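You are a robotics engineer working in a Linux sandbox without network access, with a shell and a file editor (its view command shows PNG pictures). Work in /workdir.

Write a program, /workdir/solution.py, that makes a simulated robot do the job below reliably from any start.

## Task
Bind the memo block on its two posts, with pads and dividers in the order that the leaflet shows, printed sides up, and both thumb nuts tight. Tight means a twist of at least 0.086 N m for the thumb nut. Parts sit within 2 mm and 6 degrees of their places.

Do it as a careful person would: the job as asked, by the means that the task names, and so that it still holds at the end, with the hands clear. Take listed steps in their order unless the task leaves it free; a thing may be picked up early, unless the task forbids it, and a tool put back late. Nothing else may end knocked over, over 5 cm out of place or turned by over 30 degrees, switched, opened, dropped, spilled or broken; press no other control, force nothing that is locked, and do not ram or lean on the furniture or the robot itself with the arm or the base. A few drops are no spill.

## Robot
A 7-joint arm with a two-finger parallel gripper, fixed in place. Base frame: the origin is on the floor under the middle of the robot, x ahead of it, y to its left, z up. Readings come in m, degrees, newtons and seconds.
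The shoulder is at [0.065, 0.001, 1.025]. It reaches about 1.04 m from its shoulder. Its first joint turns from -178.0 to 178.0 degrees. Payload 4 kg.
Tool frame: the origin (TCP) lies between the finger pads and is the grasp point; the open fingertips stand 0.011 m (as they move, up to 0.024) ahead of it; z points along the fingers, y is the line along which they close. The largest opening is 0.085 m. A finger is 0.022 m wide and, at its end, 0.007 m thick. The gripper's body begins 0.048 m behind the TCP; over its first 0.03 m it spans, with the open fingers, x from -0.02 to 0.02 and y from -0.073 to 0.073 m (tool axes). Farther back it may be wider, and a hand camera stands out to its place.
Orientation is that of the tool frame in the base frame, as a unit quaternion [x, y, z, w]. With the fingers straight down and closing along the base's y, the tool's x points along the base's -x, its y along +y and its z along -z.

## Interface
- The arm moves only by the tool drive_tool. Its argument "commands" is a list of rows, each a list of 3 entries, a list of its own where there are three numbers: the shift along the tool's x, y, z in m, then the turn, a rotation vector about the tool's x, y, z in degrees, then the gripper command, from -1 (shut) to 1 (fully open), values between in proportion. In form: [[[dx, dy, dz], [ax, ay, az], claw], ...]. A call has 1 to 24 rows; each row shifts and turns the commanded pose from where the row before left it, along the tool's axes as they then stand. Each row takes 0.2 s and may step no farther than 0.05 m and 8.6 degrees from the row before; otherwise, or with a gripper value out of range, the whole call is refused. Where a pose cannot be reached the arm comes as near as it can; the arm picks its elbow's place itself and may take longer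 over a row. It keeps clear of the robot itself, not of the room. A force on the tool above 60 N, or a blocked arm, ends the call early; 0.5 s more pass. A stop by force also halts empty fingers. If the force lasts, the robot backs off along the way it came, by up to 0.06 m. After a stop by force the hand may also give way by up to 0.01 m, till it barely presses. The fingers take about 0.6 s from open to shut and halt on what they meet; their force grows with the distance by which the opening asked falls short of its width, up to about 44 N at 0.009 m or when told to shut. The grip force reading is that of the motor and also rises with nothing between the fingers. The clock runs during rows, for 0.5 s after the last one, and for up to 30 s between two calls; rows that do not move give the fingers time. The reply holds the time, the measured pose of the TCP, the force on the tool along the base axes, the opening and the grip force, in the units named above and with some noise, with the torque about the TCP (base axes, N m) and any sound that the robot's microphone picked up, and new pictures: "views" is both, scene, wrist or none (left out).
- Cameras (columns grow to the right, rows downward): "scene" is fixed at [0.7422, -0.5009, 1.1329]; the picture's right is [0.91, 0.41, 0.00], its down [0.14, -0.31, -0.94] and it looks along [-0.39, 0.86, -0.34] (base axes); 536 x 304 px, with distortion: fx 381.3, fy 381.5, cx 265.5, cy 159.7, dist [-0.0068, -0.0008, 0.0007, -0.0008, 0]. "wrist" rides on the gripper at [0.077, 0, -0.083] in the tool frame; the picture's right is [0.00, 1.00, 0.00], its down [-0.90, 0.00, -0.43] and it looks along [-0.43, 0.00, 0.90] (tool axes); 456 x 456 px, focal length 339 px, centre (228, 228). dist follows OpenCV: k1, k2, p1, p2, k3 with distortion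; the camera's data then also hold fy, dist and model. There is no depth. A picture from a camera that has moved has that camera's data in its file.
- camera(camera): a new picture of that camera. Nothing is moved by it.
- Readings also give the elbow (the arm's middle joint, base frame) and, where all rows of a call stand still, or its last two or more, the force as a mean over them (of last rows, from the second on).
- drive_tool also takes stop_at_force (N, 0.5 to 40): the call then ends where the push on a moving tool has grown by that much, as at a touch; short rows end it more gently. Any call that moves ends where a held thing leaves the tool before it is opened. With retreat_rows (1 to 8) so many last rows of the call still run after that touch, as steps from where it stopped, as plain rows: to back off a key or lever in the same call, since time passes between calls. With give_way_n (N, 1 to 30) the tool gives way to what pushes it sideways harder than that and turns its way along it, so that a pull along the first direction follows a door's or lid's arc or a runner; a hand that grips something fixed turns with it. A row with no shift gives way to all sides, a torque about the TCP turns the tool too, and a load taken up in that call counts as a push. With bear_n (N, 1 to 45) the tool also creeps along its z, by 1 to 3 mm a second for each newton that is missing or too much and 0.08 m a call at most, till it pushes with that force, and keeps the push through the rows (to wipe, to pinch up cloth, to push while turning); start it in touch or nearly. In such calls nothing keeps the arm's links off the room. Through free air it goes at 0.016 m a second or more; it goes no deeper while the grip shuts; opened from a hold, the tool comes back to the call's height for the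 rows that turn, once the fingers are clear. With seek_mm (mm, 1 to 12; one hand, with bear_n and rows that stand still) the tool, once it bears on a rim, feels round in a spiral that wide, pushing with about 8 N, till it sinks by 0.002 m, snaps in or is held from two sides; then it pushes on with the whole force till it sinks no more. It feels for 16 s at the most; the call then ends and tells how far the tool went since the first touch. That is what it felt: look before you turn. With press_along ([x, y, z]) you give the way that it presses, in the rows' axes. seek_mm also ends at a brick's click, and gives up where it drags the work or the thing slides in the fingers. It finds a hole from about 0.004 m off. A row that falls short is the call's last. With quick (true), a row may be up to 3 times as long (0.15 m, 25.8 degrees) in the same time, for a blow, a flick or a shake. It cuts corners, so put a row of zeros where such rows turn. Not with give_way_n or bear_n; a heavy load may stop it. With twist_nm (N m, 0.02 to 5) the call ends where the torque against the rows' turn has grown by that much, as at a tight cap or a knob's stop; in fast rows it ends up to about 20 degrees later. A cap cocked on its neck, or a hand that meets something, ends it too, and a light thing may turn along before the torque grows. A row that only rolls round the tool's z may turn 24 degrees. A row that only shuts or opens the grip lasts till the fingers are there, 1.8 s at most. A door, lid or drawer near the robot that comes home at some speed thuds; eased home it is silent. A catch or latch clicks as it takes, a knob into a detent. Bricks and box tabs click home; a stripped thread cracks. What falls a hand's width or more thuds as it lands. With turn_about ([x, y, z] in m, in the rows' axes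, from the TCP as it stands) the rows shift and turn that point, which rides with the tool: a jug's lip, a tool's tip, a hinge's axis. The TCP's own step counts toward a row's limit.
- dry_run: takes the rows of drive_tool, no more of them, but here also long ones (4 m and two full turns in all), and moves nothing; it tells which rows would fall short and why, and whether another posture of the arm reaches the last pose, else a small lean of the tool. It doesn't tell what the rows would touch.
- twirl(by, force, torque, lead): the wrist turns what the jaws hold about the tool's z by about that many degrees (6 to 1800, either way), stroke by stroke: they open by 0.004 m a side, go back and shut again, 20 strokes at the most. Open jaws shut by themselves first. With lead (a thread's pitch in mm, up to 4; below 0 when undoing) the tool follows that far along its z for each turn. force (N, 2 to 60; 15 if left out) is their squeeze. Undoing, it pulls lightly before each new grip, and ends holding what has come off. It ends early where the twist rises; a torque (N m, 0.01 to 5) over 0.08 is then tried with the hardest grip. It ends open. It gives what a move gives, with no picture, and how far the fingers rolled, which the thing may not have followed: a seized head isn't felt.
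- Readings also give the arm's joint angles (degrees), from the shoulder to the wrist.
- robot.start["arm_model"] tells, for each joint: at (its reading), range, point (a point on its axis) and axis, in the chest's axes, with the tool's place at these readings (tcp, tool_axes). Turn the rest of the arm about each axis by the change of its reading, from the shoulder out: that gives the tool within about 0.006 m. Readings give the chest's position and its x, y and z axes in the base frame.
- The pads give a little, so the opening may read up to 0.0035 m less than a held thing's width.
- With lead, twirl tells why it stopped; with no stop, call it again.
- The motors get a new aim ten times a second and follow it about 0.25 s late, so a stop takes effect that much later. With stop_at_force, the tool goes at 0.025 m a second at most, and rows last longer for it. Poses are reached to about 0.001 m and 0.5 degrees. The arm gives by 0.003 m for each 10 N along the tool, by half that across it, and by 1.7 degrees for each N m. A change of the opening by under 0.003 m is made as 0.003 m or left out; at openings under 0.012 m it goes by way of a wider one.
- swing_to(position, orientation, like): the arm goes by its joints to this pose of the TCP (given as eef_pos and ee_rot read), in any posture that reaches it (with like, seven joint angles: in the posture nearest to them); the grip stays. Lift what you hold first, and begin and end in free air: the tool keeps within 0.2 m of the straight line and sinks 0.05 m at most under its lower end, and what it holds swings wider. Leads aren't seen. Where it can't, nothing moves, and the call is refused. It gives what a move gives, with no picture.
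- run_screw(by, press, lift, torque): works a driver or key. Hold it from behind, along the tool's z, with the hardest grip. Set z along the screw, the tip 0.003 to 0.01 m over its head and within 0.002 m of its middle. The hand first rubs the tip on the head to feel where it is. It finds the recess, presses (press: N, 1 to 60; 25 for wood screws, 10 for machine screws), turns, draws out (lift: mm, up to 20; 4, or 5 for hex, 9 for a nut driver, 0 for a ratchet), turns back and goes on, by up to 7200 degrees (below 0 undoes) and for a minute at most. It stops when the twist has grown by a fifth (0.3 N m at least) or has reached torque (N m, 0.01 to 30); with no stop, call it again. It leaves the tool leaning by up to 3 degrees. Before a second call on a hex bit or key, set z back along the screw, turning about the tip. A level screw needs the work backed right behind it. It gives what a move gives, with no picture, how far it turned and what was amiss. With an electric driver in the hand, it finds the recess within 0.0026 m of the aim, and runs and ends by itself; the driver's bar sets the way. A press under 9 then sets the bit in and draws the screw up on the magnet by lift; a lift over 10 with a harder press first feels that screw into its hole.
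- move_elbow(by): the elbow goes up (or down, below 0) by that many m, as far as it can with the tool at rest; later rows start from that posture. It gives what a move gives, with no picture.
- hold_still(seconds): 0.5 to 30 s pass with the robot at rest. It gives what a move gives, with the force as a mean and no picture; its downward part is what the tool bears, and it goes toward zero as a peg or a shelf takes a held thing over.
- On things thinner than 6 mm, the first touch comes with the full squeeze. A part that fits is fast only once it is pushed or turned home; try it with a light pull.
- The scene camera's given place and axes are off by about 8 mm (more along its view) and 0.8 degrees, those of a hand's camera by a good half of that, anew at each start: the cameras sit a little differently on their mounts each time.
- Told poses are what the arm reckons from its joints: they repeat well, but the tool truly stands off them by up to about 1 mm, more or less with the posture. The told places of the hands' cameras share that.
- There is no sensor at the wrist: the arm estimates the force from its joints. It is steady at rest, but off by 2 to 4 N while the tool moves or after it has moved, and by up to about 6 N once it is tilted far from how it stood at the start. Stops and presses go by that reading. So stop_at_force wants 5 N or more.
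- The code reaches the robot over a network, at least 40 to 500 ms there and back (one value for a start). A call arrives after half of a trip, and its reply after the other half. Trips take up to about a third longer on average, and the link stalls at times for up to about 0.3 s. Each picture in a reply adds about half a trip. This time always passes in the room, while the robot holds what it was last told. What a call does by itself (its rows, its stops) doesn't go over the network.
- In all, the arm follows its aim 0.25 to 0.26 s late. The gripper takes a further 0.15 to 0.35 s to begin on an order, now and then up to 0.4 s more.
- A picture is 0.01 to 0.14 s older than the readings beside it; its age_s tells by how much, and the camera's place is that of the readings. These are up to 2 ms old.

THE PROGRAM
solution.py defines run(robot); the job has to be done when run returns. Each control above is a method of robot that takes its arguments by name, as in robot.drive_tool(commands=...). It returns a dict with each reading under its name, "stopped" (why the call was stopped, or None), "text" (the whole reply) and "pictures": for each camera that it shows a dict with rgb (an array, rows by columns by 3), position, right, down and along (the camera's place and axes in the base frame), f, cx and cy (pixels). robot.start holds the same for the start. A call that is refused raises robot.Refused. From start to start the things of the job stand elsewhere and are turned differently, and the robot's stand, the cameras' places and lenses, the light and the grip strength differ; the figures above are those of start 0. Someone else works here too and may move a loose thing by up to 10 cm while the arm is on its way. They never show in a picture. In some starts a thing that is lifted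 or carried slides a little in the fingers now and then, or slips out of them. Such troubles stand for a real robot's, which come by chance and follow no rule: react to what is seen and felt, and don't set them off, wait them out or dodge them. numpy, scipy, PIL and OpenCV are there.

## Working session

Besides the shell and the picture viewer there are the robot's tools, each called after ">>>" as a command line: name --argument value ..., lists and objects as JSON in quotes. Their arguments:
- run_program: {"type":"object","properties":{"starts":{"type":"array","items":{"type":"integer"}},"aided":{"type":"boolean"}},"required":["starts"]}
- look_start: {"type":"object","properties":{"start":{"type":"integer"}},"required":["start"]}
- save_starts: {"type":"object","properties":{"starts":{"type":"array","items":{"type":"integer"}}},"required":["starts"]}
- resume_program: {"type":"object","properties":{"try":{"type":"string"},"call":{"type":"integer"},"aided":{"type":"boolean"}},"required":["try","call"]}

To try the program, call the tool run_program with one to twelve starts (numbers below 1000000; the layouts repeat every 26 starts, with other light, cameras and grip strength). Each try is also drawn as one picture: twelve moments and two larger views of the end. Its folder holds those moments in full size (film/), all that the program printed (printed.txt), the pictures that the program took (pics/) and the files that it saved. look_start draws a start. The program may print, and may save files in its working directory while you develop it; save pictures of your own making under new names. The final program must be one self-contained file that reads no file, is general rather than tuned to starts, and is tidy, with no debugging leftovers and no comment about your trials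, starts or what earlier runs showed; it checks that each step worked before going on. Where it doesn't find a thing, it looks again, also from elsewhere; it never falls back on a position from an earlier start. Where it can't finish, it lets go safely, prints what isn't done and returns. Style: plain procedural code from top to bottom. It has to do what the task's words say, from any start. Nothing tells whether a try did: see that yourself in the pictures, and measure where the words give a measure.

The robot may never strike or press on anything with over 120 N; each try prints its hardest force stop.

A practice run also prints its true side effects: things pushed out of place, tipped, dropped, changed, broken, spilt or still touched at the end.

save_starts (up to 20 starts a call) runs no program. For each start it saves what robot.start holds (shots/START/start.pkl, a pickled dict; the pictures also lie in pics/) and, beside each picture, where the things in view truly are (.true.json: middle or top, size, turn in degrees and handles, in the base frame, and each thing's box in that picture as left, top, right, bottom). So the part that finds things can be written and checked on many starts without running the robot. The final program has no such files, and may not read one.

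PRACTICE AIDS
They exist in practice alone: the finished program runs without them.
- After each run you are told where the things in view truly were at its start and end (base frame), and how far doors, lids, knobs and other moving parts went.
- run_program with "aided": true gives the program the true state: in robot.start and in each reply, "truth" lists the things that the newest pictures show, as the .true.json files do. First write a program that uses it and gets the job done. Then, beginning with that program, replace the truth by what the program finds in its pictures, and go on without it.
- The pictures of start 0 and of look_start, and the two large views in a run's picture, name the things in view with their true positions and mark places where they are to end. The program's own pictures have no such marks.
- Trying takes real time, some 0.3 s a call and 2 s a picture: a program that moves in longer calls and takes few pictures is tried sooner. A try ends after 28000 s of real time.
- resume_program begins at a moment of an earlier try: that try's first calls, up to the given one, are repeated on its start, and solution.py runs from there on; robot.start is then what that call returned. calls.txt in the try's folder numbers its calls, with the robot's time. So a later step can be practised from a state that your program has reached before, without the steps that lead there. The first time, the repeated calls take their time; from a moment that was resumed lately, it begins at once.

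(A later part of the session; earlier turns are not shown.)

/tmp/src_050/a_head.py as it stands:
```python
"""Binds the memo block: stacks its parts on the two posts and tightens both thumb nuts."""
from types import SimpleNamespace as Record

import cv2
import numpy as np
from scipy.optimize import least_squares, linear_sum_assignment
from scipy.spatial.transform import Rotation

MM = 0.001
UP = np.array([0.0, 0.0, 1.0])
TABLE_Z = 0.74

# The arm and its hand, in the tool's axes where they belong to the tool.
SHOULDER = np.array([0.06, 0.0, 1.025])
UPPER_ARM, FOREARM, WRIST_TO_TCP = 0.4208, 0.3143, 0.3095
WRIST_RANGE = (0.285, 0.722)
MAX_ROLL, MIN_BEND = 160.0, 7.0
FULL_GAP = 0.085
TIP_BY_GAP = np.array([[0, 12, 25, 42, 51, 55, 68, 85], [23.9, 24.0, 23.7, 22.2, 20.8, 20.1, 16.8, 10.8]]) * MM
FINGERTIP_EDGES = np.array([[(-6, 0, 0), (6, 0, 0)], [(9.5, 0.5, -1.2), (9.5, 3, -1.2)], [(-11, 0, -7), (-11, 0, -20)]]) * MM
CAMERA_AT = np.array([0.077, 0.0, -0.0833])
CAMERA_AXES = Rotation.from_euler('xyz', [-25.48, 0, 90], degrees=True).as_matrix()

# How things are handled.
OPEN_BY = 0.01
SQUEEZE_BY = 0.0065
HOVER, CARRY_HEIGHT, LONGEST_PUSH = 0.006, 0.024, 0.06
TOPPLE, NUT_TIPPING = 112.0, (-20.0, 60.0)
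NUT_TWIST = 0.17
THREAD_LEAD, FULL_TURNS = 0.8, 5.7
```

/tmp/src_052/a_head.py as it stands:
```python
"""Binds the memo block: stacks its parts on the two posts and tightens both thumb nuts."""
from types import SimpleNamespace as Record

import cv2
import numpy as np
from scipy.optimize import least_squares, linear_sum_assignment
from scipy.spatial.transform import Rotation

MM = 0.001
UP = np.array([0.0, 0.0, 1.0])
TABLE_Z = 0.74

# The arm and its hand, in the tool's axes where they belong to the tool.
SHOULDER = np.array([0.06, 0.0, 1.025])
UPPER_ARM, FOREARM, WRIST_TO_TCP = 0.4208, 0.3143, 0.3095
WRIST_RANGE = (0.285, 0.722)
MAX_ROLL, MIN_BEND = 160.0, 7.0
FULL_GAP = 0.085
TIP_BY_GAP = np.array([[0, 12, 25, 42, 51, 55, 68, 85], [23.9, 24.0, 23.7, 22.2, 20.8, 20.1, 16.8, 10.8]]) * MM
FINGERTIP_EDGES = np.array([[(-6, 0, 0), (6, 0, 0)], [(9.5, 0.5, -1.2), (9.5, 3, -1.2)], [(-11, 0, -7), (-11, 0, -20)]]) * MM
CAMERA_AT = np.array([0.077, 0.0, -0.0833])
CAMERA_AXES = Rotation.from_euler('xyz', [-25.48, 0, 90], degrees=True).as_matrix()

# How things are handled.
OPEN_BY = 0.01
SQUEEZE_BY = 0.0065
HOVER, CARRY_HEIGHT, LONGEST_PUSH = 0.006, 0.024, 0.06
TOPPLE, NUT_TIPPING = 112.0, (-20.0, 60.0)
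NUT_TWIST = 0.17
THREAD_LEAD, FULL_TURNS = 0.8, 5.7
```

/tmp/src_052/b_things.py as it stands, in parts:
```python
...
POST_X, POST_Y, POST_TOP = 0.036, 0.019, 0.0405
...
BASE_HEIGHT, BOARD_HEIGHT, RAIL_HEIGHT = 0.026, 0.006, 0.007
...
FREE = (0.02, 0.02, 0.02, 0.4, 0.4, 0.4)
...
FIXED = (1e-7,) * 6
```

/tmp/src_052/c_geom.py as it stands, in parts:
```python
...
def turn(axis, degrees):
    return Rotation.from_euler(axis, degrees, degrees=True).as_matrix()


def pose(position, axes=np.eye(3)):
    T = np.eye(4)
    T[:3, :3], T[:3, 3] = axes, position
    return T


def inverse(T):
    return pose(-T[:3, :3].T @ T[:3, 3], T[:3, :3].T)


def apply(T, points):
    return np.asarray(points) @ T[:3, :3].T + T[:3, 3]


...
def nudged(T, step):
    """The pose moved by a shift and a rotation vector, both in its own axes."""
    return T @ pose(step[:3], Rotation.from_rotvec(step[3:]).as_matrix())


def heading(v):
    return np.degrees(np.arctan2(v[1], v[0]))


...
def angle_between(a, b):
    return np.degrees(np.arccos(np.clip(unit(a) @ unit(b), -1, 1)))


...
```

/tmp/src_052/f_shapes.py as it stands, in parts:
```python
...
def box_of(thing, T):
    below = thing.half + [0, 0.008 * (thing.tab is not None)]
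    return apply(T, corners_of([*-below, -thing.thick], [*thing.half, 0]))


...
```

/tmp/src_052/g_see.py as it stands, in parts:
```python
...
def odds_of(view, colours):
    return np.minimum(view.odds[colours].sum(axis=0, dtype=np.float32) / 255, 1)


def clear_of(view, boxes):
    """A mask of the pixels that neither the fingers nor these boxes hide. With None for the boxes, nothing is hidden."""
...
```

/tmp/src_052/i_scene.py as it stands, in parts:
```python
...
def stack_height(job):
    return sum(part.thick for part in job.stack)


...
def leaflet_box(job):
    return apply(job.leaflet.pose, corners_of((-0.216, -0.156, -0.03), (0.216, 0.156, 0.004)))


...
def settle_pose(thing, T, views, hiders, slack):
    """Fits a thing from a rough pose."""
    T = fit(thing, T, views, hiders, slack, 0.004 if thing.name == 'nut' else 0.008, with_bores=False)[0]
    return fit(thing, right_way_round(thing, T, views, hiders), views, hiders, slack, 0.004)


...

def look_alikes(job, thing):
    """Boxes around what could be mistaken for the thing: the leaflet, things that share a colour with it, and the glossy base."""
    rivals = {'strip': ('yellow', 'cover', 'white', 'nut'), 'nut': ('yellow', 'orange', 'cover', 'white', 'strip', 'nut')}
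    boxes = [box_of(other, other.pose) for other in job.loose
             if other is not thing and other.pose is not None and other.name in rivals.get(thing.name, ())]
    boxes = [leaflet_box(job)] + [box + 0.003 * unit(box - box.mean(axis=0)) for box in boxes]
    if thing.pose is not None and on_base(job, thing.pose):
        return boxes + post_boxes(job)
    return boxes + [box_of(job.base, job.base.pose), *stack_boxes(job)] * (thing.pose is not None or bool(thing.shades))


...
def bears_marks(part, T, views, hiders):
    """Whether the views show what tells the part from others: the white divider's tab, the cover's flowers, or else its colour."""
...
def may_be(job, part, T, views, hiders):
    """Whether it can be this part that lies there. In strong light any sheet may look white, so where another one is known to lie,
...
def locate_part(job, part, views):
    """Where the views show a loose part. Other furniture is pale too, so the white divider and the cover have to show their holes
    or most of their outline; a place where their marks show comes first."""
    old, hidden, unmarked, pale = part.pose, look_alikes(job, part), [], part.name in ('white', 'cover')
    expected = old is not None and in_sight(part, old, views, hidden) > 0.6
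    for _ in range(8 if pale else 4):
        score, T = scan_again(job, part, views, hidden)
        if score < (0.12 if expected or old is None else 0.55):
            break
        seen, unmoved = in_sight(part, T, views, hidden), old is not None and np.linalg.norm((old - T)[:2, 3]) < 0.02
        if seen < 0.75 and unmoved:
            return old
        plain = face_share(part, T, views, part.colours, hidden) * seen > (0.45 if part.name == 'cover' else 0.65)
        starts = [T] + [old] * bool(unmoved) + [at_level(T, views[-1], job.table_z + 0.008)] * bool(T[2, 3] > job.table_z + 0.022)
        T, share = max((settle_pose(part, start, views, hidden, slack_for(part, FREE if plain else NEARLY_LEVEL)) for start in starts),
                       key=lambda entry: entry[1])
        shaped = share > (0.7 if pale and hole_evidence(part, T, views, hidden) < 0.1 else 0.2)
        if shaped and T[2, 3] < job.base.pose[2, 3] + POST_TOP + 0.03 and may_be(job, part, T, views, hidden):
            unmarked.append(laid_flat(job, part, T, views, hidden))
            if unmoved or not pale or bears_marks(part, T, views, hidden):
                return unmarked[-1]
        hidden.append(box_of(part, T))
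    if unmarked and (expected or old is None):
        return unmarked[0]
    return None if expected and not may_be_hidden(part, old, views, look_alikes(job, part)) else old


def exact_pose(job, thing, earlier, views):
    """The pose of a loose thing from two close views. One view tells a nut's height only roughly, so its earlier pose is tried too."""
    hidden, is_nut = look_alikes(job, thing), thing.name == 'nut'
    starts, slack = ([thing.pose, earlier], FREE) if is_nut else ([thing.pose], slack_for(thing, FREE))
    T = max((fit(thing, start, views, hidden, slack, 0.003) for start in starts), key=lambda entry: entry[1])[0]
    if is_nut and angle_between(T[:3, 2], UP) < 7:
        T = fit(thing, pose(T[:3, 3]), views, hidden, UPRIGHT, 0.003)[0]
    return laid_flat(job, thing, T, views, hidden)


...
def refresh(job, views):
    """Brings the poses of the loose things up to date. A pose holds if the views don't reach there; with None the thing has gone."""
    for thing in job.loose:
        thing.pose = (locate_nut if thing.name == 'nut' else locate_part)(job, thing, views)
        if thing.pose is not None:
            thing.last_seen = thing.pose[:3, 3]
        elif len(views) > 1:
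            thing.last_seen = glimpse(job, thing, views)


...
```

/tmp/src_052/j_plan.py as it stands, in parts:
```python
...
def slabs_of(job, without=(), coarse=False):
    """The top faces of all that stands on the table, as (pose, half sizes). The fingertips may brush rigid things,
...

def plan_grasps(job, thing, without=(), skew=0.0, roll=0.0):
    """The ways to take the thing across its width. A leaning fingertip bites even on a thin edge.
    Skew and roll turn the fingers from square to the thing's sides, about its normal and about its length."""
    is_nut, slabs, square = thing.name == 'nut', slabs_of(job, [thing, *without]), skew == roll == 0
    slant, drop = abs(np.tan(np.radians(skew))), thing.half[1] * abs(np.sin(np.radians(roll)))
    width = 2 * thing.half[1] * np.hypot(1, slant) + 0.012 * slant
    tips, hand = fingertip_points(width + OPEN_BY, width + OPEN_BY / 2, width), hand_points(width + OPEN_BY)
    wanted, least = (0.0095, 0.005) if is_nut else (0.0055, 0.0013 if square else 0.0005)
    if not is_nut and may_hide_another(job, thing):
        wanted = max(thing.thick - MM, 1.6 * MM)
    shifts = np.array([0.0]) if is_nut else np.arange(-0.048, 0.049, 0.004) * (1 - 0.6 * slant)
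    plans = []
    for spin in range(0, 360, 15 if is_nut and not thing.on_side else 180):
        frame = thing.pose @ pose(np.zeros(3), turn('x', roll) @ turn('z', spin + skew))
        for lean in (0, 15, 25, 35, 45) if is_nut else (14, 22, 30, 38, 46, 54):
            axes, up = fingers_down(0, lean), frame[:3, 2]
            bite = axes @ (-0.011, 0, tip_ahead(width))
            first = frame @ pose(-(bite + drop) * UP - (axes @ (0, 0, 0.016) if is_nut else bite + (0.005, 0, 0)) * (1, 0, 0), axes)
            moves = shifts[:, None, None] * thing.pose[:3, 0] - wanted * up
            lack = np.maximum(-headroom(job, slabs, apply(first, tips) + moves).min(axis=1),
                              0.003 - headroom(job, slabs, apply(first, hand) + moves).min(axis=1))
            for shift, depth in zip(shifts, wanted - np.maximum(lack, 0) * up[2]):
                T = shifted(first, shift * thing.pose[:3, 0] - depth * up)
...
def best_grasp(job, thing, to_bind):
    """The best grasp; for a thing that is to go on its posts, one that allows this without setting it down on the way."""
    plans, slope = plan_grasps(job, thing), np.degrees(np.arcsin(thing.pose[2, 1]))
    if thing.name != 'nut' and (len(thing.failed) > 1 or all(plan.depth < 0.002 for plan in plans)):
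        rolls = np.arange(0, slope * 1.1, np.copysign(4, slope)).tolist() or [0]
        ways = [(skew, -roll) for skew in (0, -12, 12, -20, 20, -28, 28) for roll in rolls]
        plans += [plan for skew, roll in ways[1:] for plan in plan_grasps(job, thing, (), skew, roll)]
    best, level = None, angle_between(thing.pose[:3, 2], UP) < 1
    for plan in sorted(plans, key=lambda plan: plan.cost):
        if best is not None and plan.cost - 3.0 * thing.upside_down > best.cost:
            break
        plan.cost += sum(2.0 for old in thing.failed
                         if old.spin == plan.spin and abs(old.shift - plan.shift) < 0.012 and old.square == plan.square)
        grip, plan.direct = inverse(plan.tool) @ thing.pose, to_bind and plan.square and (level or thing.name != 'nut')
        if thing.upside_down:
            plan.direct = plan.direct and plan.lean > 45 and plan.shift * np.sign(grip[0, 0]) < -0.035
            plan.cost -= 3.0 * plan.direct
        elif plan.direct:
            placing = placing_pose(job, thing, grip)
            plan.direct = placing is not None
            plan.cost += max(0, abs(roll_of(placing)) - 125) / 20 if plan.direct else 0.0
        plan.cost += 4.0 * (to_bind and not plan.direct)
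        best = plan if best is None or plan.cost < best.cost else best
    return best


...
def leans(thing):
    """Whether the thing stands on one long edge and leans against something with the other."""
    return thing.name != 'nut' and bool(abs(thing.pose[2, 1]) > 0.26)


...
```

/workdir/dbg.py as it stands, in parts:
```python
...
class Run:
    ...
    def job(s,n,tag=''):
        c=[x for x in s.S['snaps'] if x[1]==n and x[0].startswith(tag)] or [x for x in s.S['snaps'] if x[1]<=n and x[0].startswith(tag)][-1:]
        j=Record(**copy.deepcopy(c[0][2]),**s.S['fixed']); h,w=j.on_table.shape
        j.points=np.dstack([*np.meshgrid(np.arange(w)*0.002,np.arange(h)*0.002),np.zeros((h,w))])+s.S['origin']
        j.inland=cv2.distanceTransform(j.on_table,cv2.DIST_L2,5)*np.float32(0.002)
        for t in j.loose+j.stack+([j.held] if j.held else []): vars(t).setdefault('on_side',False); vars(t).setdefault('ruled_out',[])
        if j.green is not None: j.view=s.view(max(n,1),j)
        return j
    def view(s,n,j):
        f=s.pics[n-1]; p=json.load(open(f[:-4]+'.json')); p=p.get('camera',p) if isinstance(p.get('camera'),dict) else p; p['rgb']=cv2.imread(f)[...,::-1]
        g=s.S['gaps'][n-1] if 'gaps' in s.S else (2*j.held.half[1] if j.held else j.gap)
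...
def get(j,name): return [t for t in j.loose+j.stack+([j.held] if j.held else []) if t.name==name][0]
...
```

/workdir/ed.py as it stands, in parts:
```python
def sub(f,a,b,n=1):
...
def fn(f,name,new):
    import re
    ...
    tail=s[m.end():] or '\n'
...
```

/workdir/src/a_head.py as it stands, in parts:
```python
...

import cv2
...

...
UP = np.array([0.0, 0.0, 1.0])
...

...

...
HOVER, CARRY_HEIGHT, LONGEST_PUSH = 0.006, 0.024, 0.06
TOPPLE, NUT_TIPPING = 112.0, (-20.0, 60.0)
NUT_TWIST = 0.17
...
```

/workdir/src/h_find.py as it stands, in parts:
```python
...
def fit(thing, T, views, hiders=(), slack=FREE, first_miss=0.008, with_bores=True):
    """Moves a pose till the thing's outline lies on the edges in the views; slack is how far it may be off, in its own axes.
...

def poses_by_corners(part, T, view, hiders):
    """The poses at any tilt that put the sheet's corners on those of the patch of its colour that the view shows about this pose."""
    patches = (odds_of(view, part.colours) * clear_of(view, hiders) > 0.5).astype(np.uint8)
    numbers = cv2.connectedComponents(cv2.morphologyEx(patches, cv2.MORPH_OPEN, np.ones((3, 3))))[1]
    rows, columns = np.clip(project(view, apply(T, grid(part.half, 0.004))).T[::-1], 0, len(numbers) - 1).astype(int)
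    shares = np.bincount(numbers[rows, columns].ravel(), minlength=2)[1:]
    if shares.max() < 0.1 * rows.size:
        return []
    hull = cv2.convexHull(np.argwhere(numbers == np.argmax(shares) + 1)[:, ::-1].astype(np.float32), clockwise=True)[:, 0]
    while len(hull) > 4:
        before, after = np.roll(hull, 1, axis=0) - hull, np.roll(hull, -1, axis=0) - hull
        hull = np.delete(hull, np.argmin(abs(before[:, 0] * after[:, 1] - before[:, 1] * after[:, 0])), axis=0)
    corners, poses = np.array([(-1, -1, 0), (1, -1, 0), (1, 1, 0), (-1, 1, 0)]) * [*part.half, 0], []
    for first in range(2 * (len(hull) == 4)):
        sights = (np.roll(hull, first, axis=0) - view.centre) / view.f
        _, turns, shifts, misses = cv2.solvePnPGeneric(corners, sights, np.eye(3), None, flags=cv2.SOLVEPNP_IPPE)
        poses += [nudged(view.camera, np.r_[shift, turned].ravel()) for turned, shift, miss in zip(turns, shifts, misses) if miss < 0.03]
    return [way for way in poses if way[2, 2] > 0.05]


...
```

View /workdir/tmp/m.png

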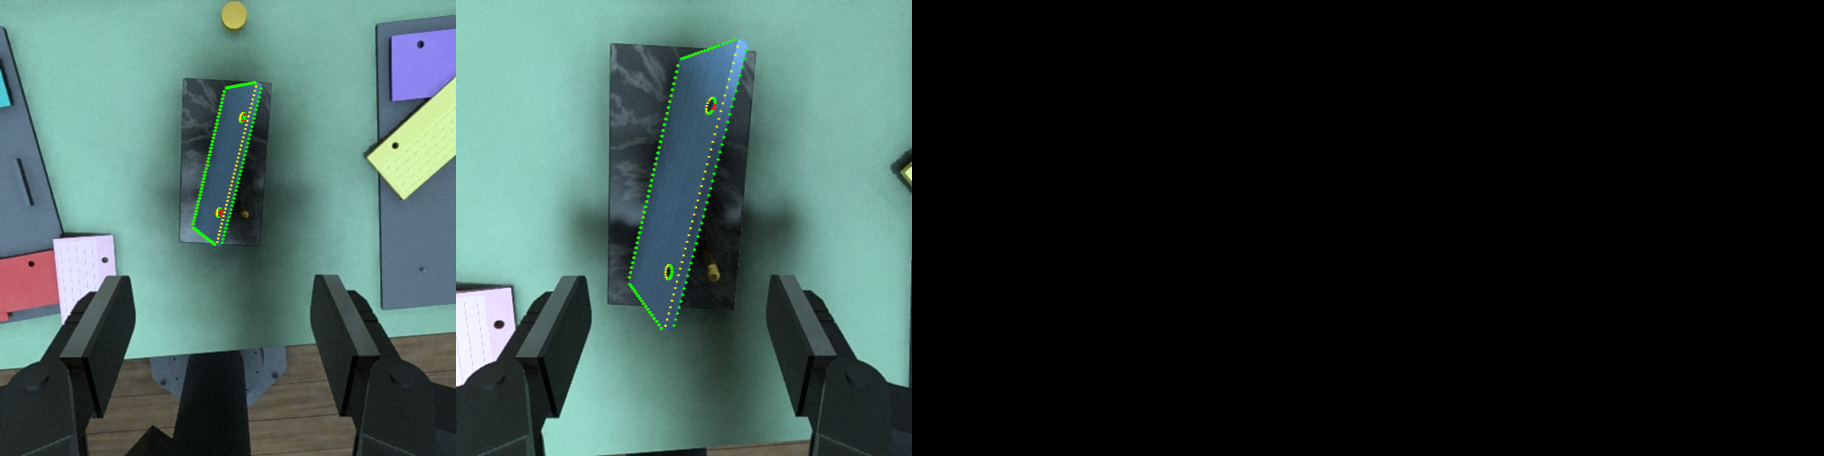

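```bash
cd /workdir; python3 - <<'P'
from ed import *
fn('h_find.py','poses_by_corners','''def poses_by_corners(part, view, hiders):
    """The poses, at any tilt, that put the sheet's corners on those of a patch of its colours in the view."""
    shows = (odds_of(view, part.colours) * clear_of(view, hiders) > 0.5).astype(np.uint8)
    patches = cv2.findContours(cv2.morphologyEx(shows, cv2.MORPH_OPEN, np.ones((3, 3))), cv2.RETR_EXTERNAL, cv2.CHAIN_APPROX_SIMPLE)[0]
    corners, poses = np.array([(-1, -1, 0), (1, -1, 0), (1, 1, 0), (-1, 1, 0)]) * [*part.half, 0], []
    for hull in (cv2.convexHull(patch, clockwise=True)[:, 0] for patch in patches if cv2.contourArea(patch) > 200):
        while len(hull) > 4:
            before, after = np.roll(hull, 1, axis=0) - hull, np.roll(hull, -1, axis=0) - hull
            hull = np.delete(hull, np.argmin(abs(before[:, 0] * after[:, 1] - before[:, 1] * after[:, 0])), axis=0)
        for first in range(2 * (len(hull) == 4)):
            sights = (np.roll(hull, first, axis=0) - view.centre) / view.f
            _, turns, shifts, misses = cv2.solvePnPGeneric(corners, sights, np.eye(3), None, flags=cv2.SOLVEPNP_IPPE)
            poses += [nudged(view.camera, np.r_[shift, turned].ravel()) for turned, shift, miss in zip(turns, shifts, misses) if miss < 0.03]
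    return poses
''')
sub('i_scene.py','''        if shaped and T[2, 3] < job.base.pose[2, 3] + POST_TOP + 0.03 and may_be(job, part, T, views, hidden):''',
'''        if shaped and within_bounds(job, T) and may_be(job, part, T, views, hidden):''')
sub('i_scene.py','''def look_alikes(job, thing):''','''def within_bounds(job, T):
    """Whether a loose part's middle can be there: neither high in the air nor inside the base."""
    x, y, z = apply(inverse(job.base.pose), T[:3, 3])
    return z < POST_TOP + 0.03 and (z > -0.005 or abs(x) > job.base.half[0] or abs(y) > job.base.half[1])


def look_alikes(job, thing):''')
sub('i_scene.py','''def exact_pose(job, thing, earlier, views):''','''def locate_on_edge(job, sheet, views):
    """Where the views show a sheet that stands steeply on one edge, if that explains them better than its pose so far."""
    hidden, known = [leaflet_box(job)], [] if sheet.pose is None else [sheet.pose]
    best = max([0.7] + [fit(sheet, T, views, hidden, FIXED, 0)[1] + 0.05 for T in known]), sheet.pose
    for start in [T for view in views for T in poses_by_corners(sheet, view, hidden)] if best[0] < 0.85 else []:
        if 0.05 < start[2, 2] < 0.87 and abs(start[2, 3] - job.base.pose[2, 3]) < 0.07:
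            T, share = settle_pose(sheet, start, views, hidden, FREE)
            foot = box_of(sheet, T)[:, 2].min() - job.table_z
            stands = 0.05 < T[2, 2] < 0.87 and -0.006 < foot < BASE_HEIGHT + stack_height(job) + 0.006 and within_bounds(job, T)
            if share > best[0] and stands and bears_marks(sheet, T, views, hidden):
                best = share, T
    return best[1]


def exact_pose(job, thing, earlier, views):''')
sub('i_scene.py','''        if thing.pose is not None:
            thing.last_seen = thing.pose[:3, 3]
''','''        if thing.name not in ('nut', 'strip'):
            thing.pose = locate_on_edge(job, thing, views)
        if thing.pose is not None:
            thing.last_seen = thing.pose[:3, 3]
''')
sub('j_plan.py','''    plans = []
    for spin in range(0, 360, 15 if is_nut and not thing.on_side else 180):
        frame = thing.pose @ pose(np.zeros(3), turn('x', roll) @ turn('z', spin + skew))
''','''    plans = []
    for spin in range(0, 360, 15 if is_nut and not thing.on_side else 180):
        frame = thing.pose @ pose(np.zeros(3), turn('x', roll) @ turn('z', spin + skew))
''')
P
python3 - <<'P'
from dbg import *
r=Run('053_start190'); j=r.job(9,'pick_up')
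r.pics=[p for p in sorted(glob.glob('runs/052_start190/pics/*_wrist.png'),key=lambda f:int(os.path.basename(f).split('_')[0]))][1:]
print(r.pics[17])
r.S['gaps']=[0.062]*99
b=get(j,'blue'); b.pose=None
for n in (18,19,20):
    v=r.view(n,j); t=time.time(); refresh(j,[v]); T=b.pose
    print(n,time.time()-t,None if T is None else (apply(inverse(j.base.pose),T[:3,3])*1000,heading(T[:3,0]),angle_between(T[:3,2],UP),fit(b,T,[v],(),FIXED,0)[1]))
P
cat tmp/surv2.py; grep -h "best_grasp" runs/0[45]*/log.txt | grep -o "plan.* t[3-9][0-9]\.[0-9])" | sort | uniq | awk '{print}' | cut -c1-130 | head -40
```

```text
runs/052_start190/pics/086_wrist.png
18 1.46683931350708 (array([-1.39, -1.23, 24.15]), np.float64(-154.25055309608638), np.float64(63.58349273594484), 0.9041095890410958)
19 0.7319703102111816 (array([-1.44, -1.54, 24.74]), np.float64(-154.27696838329868), np.float64(63.3615468615624), 0.8904109589041096)
20 0.7706656455993652 (array([-1.42, -1.53, 24.78]), np.float64(-154.29533969890622), np.float64(63.27091941761652), 0.8904109589041096)
import sys; sys.path.insert(0,'/workdir/tmp')
from surv import *
from truth import truth
for d in (sys.argv[1:] or RUNS):
    try: r,j,V=survey_of(d)
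    except Exception as e: continue
    j.loose=[*make_parts().values(),make_nut(),make_nut()]
    s=int(d.split('start')[1])%26
    tr=data(s)['truth'] if s in STARTS else truth(s)
    refresh(j,V); print(d,end=' ')
    for t in j.loose:
        c=[np.array(x['centre']) for x in tr if SHORT.get(x['name'])==t.name]
        if t.on_side: print('WHEEL',end=' ')
        if t.pose is None: print(t.name,'None',end=' | '); continue
        if not c: print(t.name,'?',end=' | '); continue
        e=min((t.pose[:3,3]-t.thick/2*UP-x for x in c),key=np.linalg.norm)*1000
        if np.linalg.norm(e[:2])>6: print(t.name,e.round(),end=' | ')
    print()
plan(skew0/-4 spin0 lean14 shift0 depth1.3 cost9.3 roll-146 INDIRECT) (365.6 306.6 758.2 y-74.1 t33.7)
plan(skew0/-8 spin0 lean14 shift0 depth1.3 cost9.4 roll-143 INDIRECT) (366.4 307.3 758.5 y-73.6 t34.9)
plan(skew0/4 spin180 lean14 shift4 depth1.4 cost9.3 roll-146 INDIRECT) (366.6 307.4 758.7 y106.4 t34.4)
plan(spin0 lean14 shift16 depth4.4 cost5.5 roll-69 INDIRECT) (-23.6 631.9 742.9 y49.7 t31.7)
plan(spin0 lean38 shift-48 depth4.0 cost3.8 roll85 direct) (416.4 389.2 800.4 y116.8 t30.9)
plan(spin0 lean38 shift-48 depth4.4 cost3.8 roll85 direct) (416.3 389.0 800.9 y116.8 t30.9)
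```

```bash
cd /workdir; python3 - <<'P'
from ed import *
sub('j_plan.py','''    is_nut, slabs, square = thing.name == 'nut', slabs_of(job, [thing, *without]), skew == roll == 0
''','''    if abs(slope_of(thing) + roll) > STEEPEST_GRASP:
        return []
    is_nut, slabs, square = thing.name == 'nut', slabs_of(job, [thing, *without]), skew == roll == 0
''')
sub('j_plan.py','''def plan_grasps(job''','''def slope_of(thing):
    """How steeply the thing rises across its width, in degrees."""
    return np.degrees(np.arcsin(thing.pose[2, 1]))


def plan_grasps(job''')
sub('j_plan.py',"plans, slope = plan_grasps(job, thing), np.degrees(np.arcsin(thing.pose[2, 1]))","plans, slope = plan_grasps(job, thing), slope_of(thing)")
sub('j_plan.py',"bool(abs(thing.pose[2, 1]) > 0.26)","bool(abs(slope_of(thing)) > 15)")
sub('a_head.py',"TOPPLE, NUT_TIPPING = 112.0, (-20.0, 60.0)","STEEPEST_GRASP, TOPPLE, NUT_TIPPING = 42.0, 112.0, (-20.0, 60.0)")
P
cat > tmp/edge.py <<'P'
import sys; sys.path.insert(0,'/workdir')
from dbg import *
from multiprocessing import Pool
import lib
def one(d):
    r=Run(os.path.basename(d)); out=[]; cnt=0; tt=0
    snaps=[(t,n) for t,n,_ in r.S['snaps']]
    todo=[(n,'best_grasp',[n]) for n in sorted({n for t,n in snaps if t.startswith('best_grasp')})][::2]+[(9,'pick_up',[1,2,3,4,5])]
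    for n,tag,vs in todo:
        try: j=r.job(n,tag)
        except Exception: continue
        V=[r.view(k,j) for k in vs]
        for th in j.loose:
            if th.name in('nut','strip'): continue
            for p in (th.pose,None):
                old=th.pose; th.pose=p; t=time.time(); T=locate_on_edge(j,th,V); tt+=(time.time()-t)*(p is not None); th.pose=old
                if T is not p: out.append((d[-12:],vs,th.name,p is not None,T[:3,3].round(3),round(angle_between(T[:3,2],UP)),None if old is None else (old[:3,3].round(3),round(angle_between(old[:3,2],UP)))))
        cnt+=1
    return out,cnt,tt
if __name__=='__main__':
    R=Pool(2).map(one,sorted(glob.glob(sys.argv[1])))
    for x in sum([r[0] for r in R],[]): print(x)
    print(sum(r[1] for r in R),sum(r[2] for r in R))
P
time OMP_NUM_THREADS=1 python3 -m tmp.edge 'runs/0[45][90]*' | cut -c1-170 | tail -50
```

```text
('049_start163', [15], 'blue', True, array([0.49, 0.45, 0.79]), 62, (array([0.49, 0.44, 0.76]), 41))
('049_start163', [15], 'blue', False, array([0.49, 0.45, 0.79]), 62, (array([0.49, 0.44, 0.76]), 41))
('049_start164', [10], 'orange', True, array([0.28, 0.65, 0.82]), 53, (array([0.33, 0.66, 0.76]), 4))
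('049_start164', [10], 'orange', False, array([0.28, 0.65, 0.82]), 53, (array([0.33, 0.66, 0.76]), 4))
('049_start166', [1, 2, 3, 4, 5], 'green', False, array([0.22, 0.37, 0.76]), 30, (array([0.22, 0.37, 0.75]), 21))
('050_start174', [1, 2, 3, 4, 5], 'pink', False, array([0.08, 0.72, 0.77]), 53, (array([0.08, 0.73, 0.76]), 5))
('050_start176', [24], 'pink', True, array([0.32, 0.46, 0.82]), 87, (array([0.36, 0.41, 0.75]), 9))
('050_start176', [24], 'pink', False, array([0.32, 0.46, 0.82]), 87, (array([0.36, 0.41, 0.75]), 9))
('050_start177', [76], 'orange', False, array([0.42, 0.39, 0.8 ]), 31, (array([0.42, 0.39, 0.8 ]), 31))
('050_start177', [1, 2, 3, 4, 5], 'orange', False, array([0.31, 0.57, 0.77]), 35, (array([0.31, 0.57, 0.76]), 3))
('050_start178', [1, 2, 3, 4, 5], 'pink', False, array([ 0.86, -0.19,  0.82]), 73, (array([0.13, 0.71, 0.75]), 11))
('050_start179', [22], 'purple', False, array([0.67, 0.26, 0.77]), 53, (array([0.66, 0.25, 0.76]), 0))
('050_start179', [1, 2, 3, 4, 5], 'blue', False, array([0.18, 0.4 , 0.77]), 42, (array([0.18, 0.4 , 0.75]), 23))
('050_start179', [1, 2, 3, 4, 5], 'green', False, array([0.34, 0.54, 0.77]), 47, (array([0.35, 0.55, 0.76]), 3))
('050_start183', [31], 'yellow', False, array([0.6 , 0.33, 0.8 ]), 48, (array([0.57, 0.37, 0.74]), 0))
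526 47.83475136756897
real	3m19.833s
user	6m26.074s
sys	0m6.401s
```

```bash
cd /workdir && ls && wc -l src/*.py && cat tmp/edge.py && grep -n "def " src/h_find.py src/i_scene.py
```

```text
__pycache__
ba0.py
build.sh
data
dbg.py
ed.py
geo0.py
lib.py
mm.py
mont.py
mot.py
pics
resume.py
runs
shots
show.sh
solution.py
src
start0
t1.py
t2.py
t3.py
t4.py
t5.py
tips.py
tmp
truth.py
    31 src/a_head.py
    42 src/b_things.py
    90 src/c_geom.py
   126 src/d_arm.py
    93 src/e_cam.py
    74 src/f_shapes.py
    53 src/g_see.py
   215 src/h_find.py
   387 src/i_scene.py
   408 src/j_plan.py
   538 src/k_steps.py
    41 src/t_collect.py
    15 src/t_creep.py
    17 src/t_flip.py
    61 src/t_mech.py
    15 src/t_mech2.py
    24 src/t_mech3.py
    31 src/t_mech4.py
    37 src/t_mech5.py
    69 src/z_debug.py
  2367 total
import sys; sys.path.insert(0,'/workdir')
from dbg import *
from multiprocessing import Pool
import lib
def one(d):
    r=Run(os.path.basename(d)); out=[]; cnt=0; tt=0
    snaps=[(t,n) for t,n,_ in r.S['snaps']]
    todo=[(n,'best_grasp',[n]) for n in sorted({n for t,n in snaps if t.startswith('best_grasp')})][::2]+[(9,'pick_up',[1,2,3,4,5])]
    for n,tag,vs in todo:
        try: j=r.job(n,tag)
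        except Exception: continue
        V=[r.view(k,j) for k in vs]
        for th in j.loose:
            if th.name in('nut','strip'): continue
            for p in (th.pose,None):
                old=th.pose; th.pose=p; t=time.time(); T=locate_on_edge(j,th,V); tt+=(time.time()-t)*(p is not None); th.pose=old
                if T is not p: out.append((d[-12:],vs,th.name,p is not None,T[:3,3].round(3),round(angle_between(T[:3,2],UP)),None if old is None else (old[:3,3].round(3),round(angle_between(old[:3,2],UP)))))
        cnt+=1
    return out,cnt,tt
if __name__=='__main__':
    R=Pool(2).map(one,sorted(glob.glob(sys.argv[1])))
    for x in sum([r[0] for r in R],[]): print(x)
    print(sum(r[1] for r in R),sum(r[2] for r in R))
src/h_find.py:5:def mosaic(views, points, layers, hiders=()):
src/h_find.py:17:def stencils(thing, yaw, step, margin):
src/h_find.py:27:def search(thing, points, face_score, band_score, yaws=None):
src/h_find.py:42:def edge_matches(thing, T, view, own, clear, reach, with_bores):
src/h_find.py:73:def fit(thing, T, views, hiders=(), slack=FREE, first_miss=0.008, with_bores=True):
src/h_find.py:85:        def errors(step):
src/h_find.py:102:def poses_by_corners(part, view, hiders):
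src/h_find.py:118:def half_turned(T):
src/h_find.py:122:def tab_share(thing, T, middle, views, hiders):
src/h_find.py:128:def hole_evidence(thing, T, views, hiders=()):
src/h_find.py:137:def face_share(thing, T, views, colours, hiders=(), extent=0.72):
src/h_find.py:143:def flowers_on(T, views, hiders):
src/h_find.py:154:def is_flowered(T, views, hiders):
src/h_find.py:159:def lines_on(T, view):
src/h_find.py:169:def bore_contrast(T, view):
src/h_find.py:177:def nut_patch(axes, sight):
src/h_find.py:187:def side_pose(nut, middle, view, hiders):
src/h_find.py:201:def outline_scores(view, T, outline, shifts, clear):
src/h_find.py:210:def post_outline(view, tip, length):
src/i_scene.py:5:def table_bearing(picture):
src/i_scene.py:15:def find_leaflet(job, views, pairs):
src/i_scene.py:35:def read_order(job, view):
src/i_scene.py:49:def map_table(job, views):
src/i_scene.py:78:def stack_height(job):
src/i_scene.py:82:def free_posts(job):
src/i_scene.py:86:def leaflet_box(job):
src/i_scene.py:90:def post_boxes(job):
src/i_scene.py:97:def stack_boxes(job):
src/i_scene.py:102:def scan(job, thing, views, height, hiders, near=None):
src/i_scene.py:118:def scan_again(job, thing, views, hiders):
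src/i_scene.py:125:def right_way_round(thing, T, views, hiders):
src/i_scene.py:133:def at_level(T, view, level):
src/i_scene.py:139:def settle_pose(thing, T, views, hiders, slack):
src/i_scene.py:145:def laid_flat(job, thing, T, views, hiders):
src/i_scene.py:157:def in_sight(thing, T, views, hiders=()):
src/i_scene.py:162:def on_base(job, T):
src/i_scene.py:166:def on_post(job, T):
src/i_scene.py:170:def within_bounds(job, T):
src/i_scene.py:176:def look_alikes(job, thing):
src/i_scene.py:187:def slack_for(thing, slack):
src/i_scene.py:192:def bears_marks(part, T, views, hiders):
src/i_scene.py:201:def may_be(job, part, T, views, hiders):
src/i_scene.py:212:def is_mistaken(thing, views):
src/i_scene.py:220:def check_face(thing, view):
src/i_scene.py:234:def may_be_hidden(part, T, views, hiders):
src/i_scene.py:241:def locate_on_block(job, nut, view):
src/i_scene.py:252:def locate_nut(job, nut, views):
src/i_scene.py:275:def locate_part(job, part, views):
src/i_scene.py:302:def locate_on_edge(job, sheet, views):
src/i_scene.py:316:def exact_pose(job, thing, earlier, views):
src/i_scene.py:326:def glimpse(job, thing, views):
src/i_scene.py:334:def refresh(job, views):
src/i_scene.py:346:def top_of_block(job):
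src/i_scene.py:352:def find_base(job, views, hiders=()):
src/i_scene.py:368:def refit_base(job, view, hiders):
```

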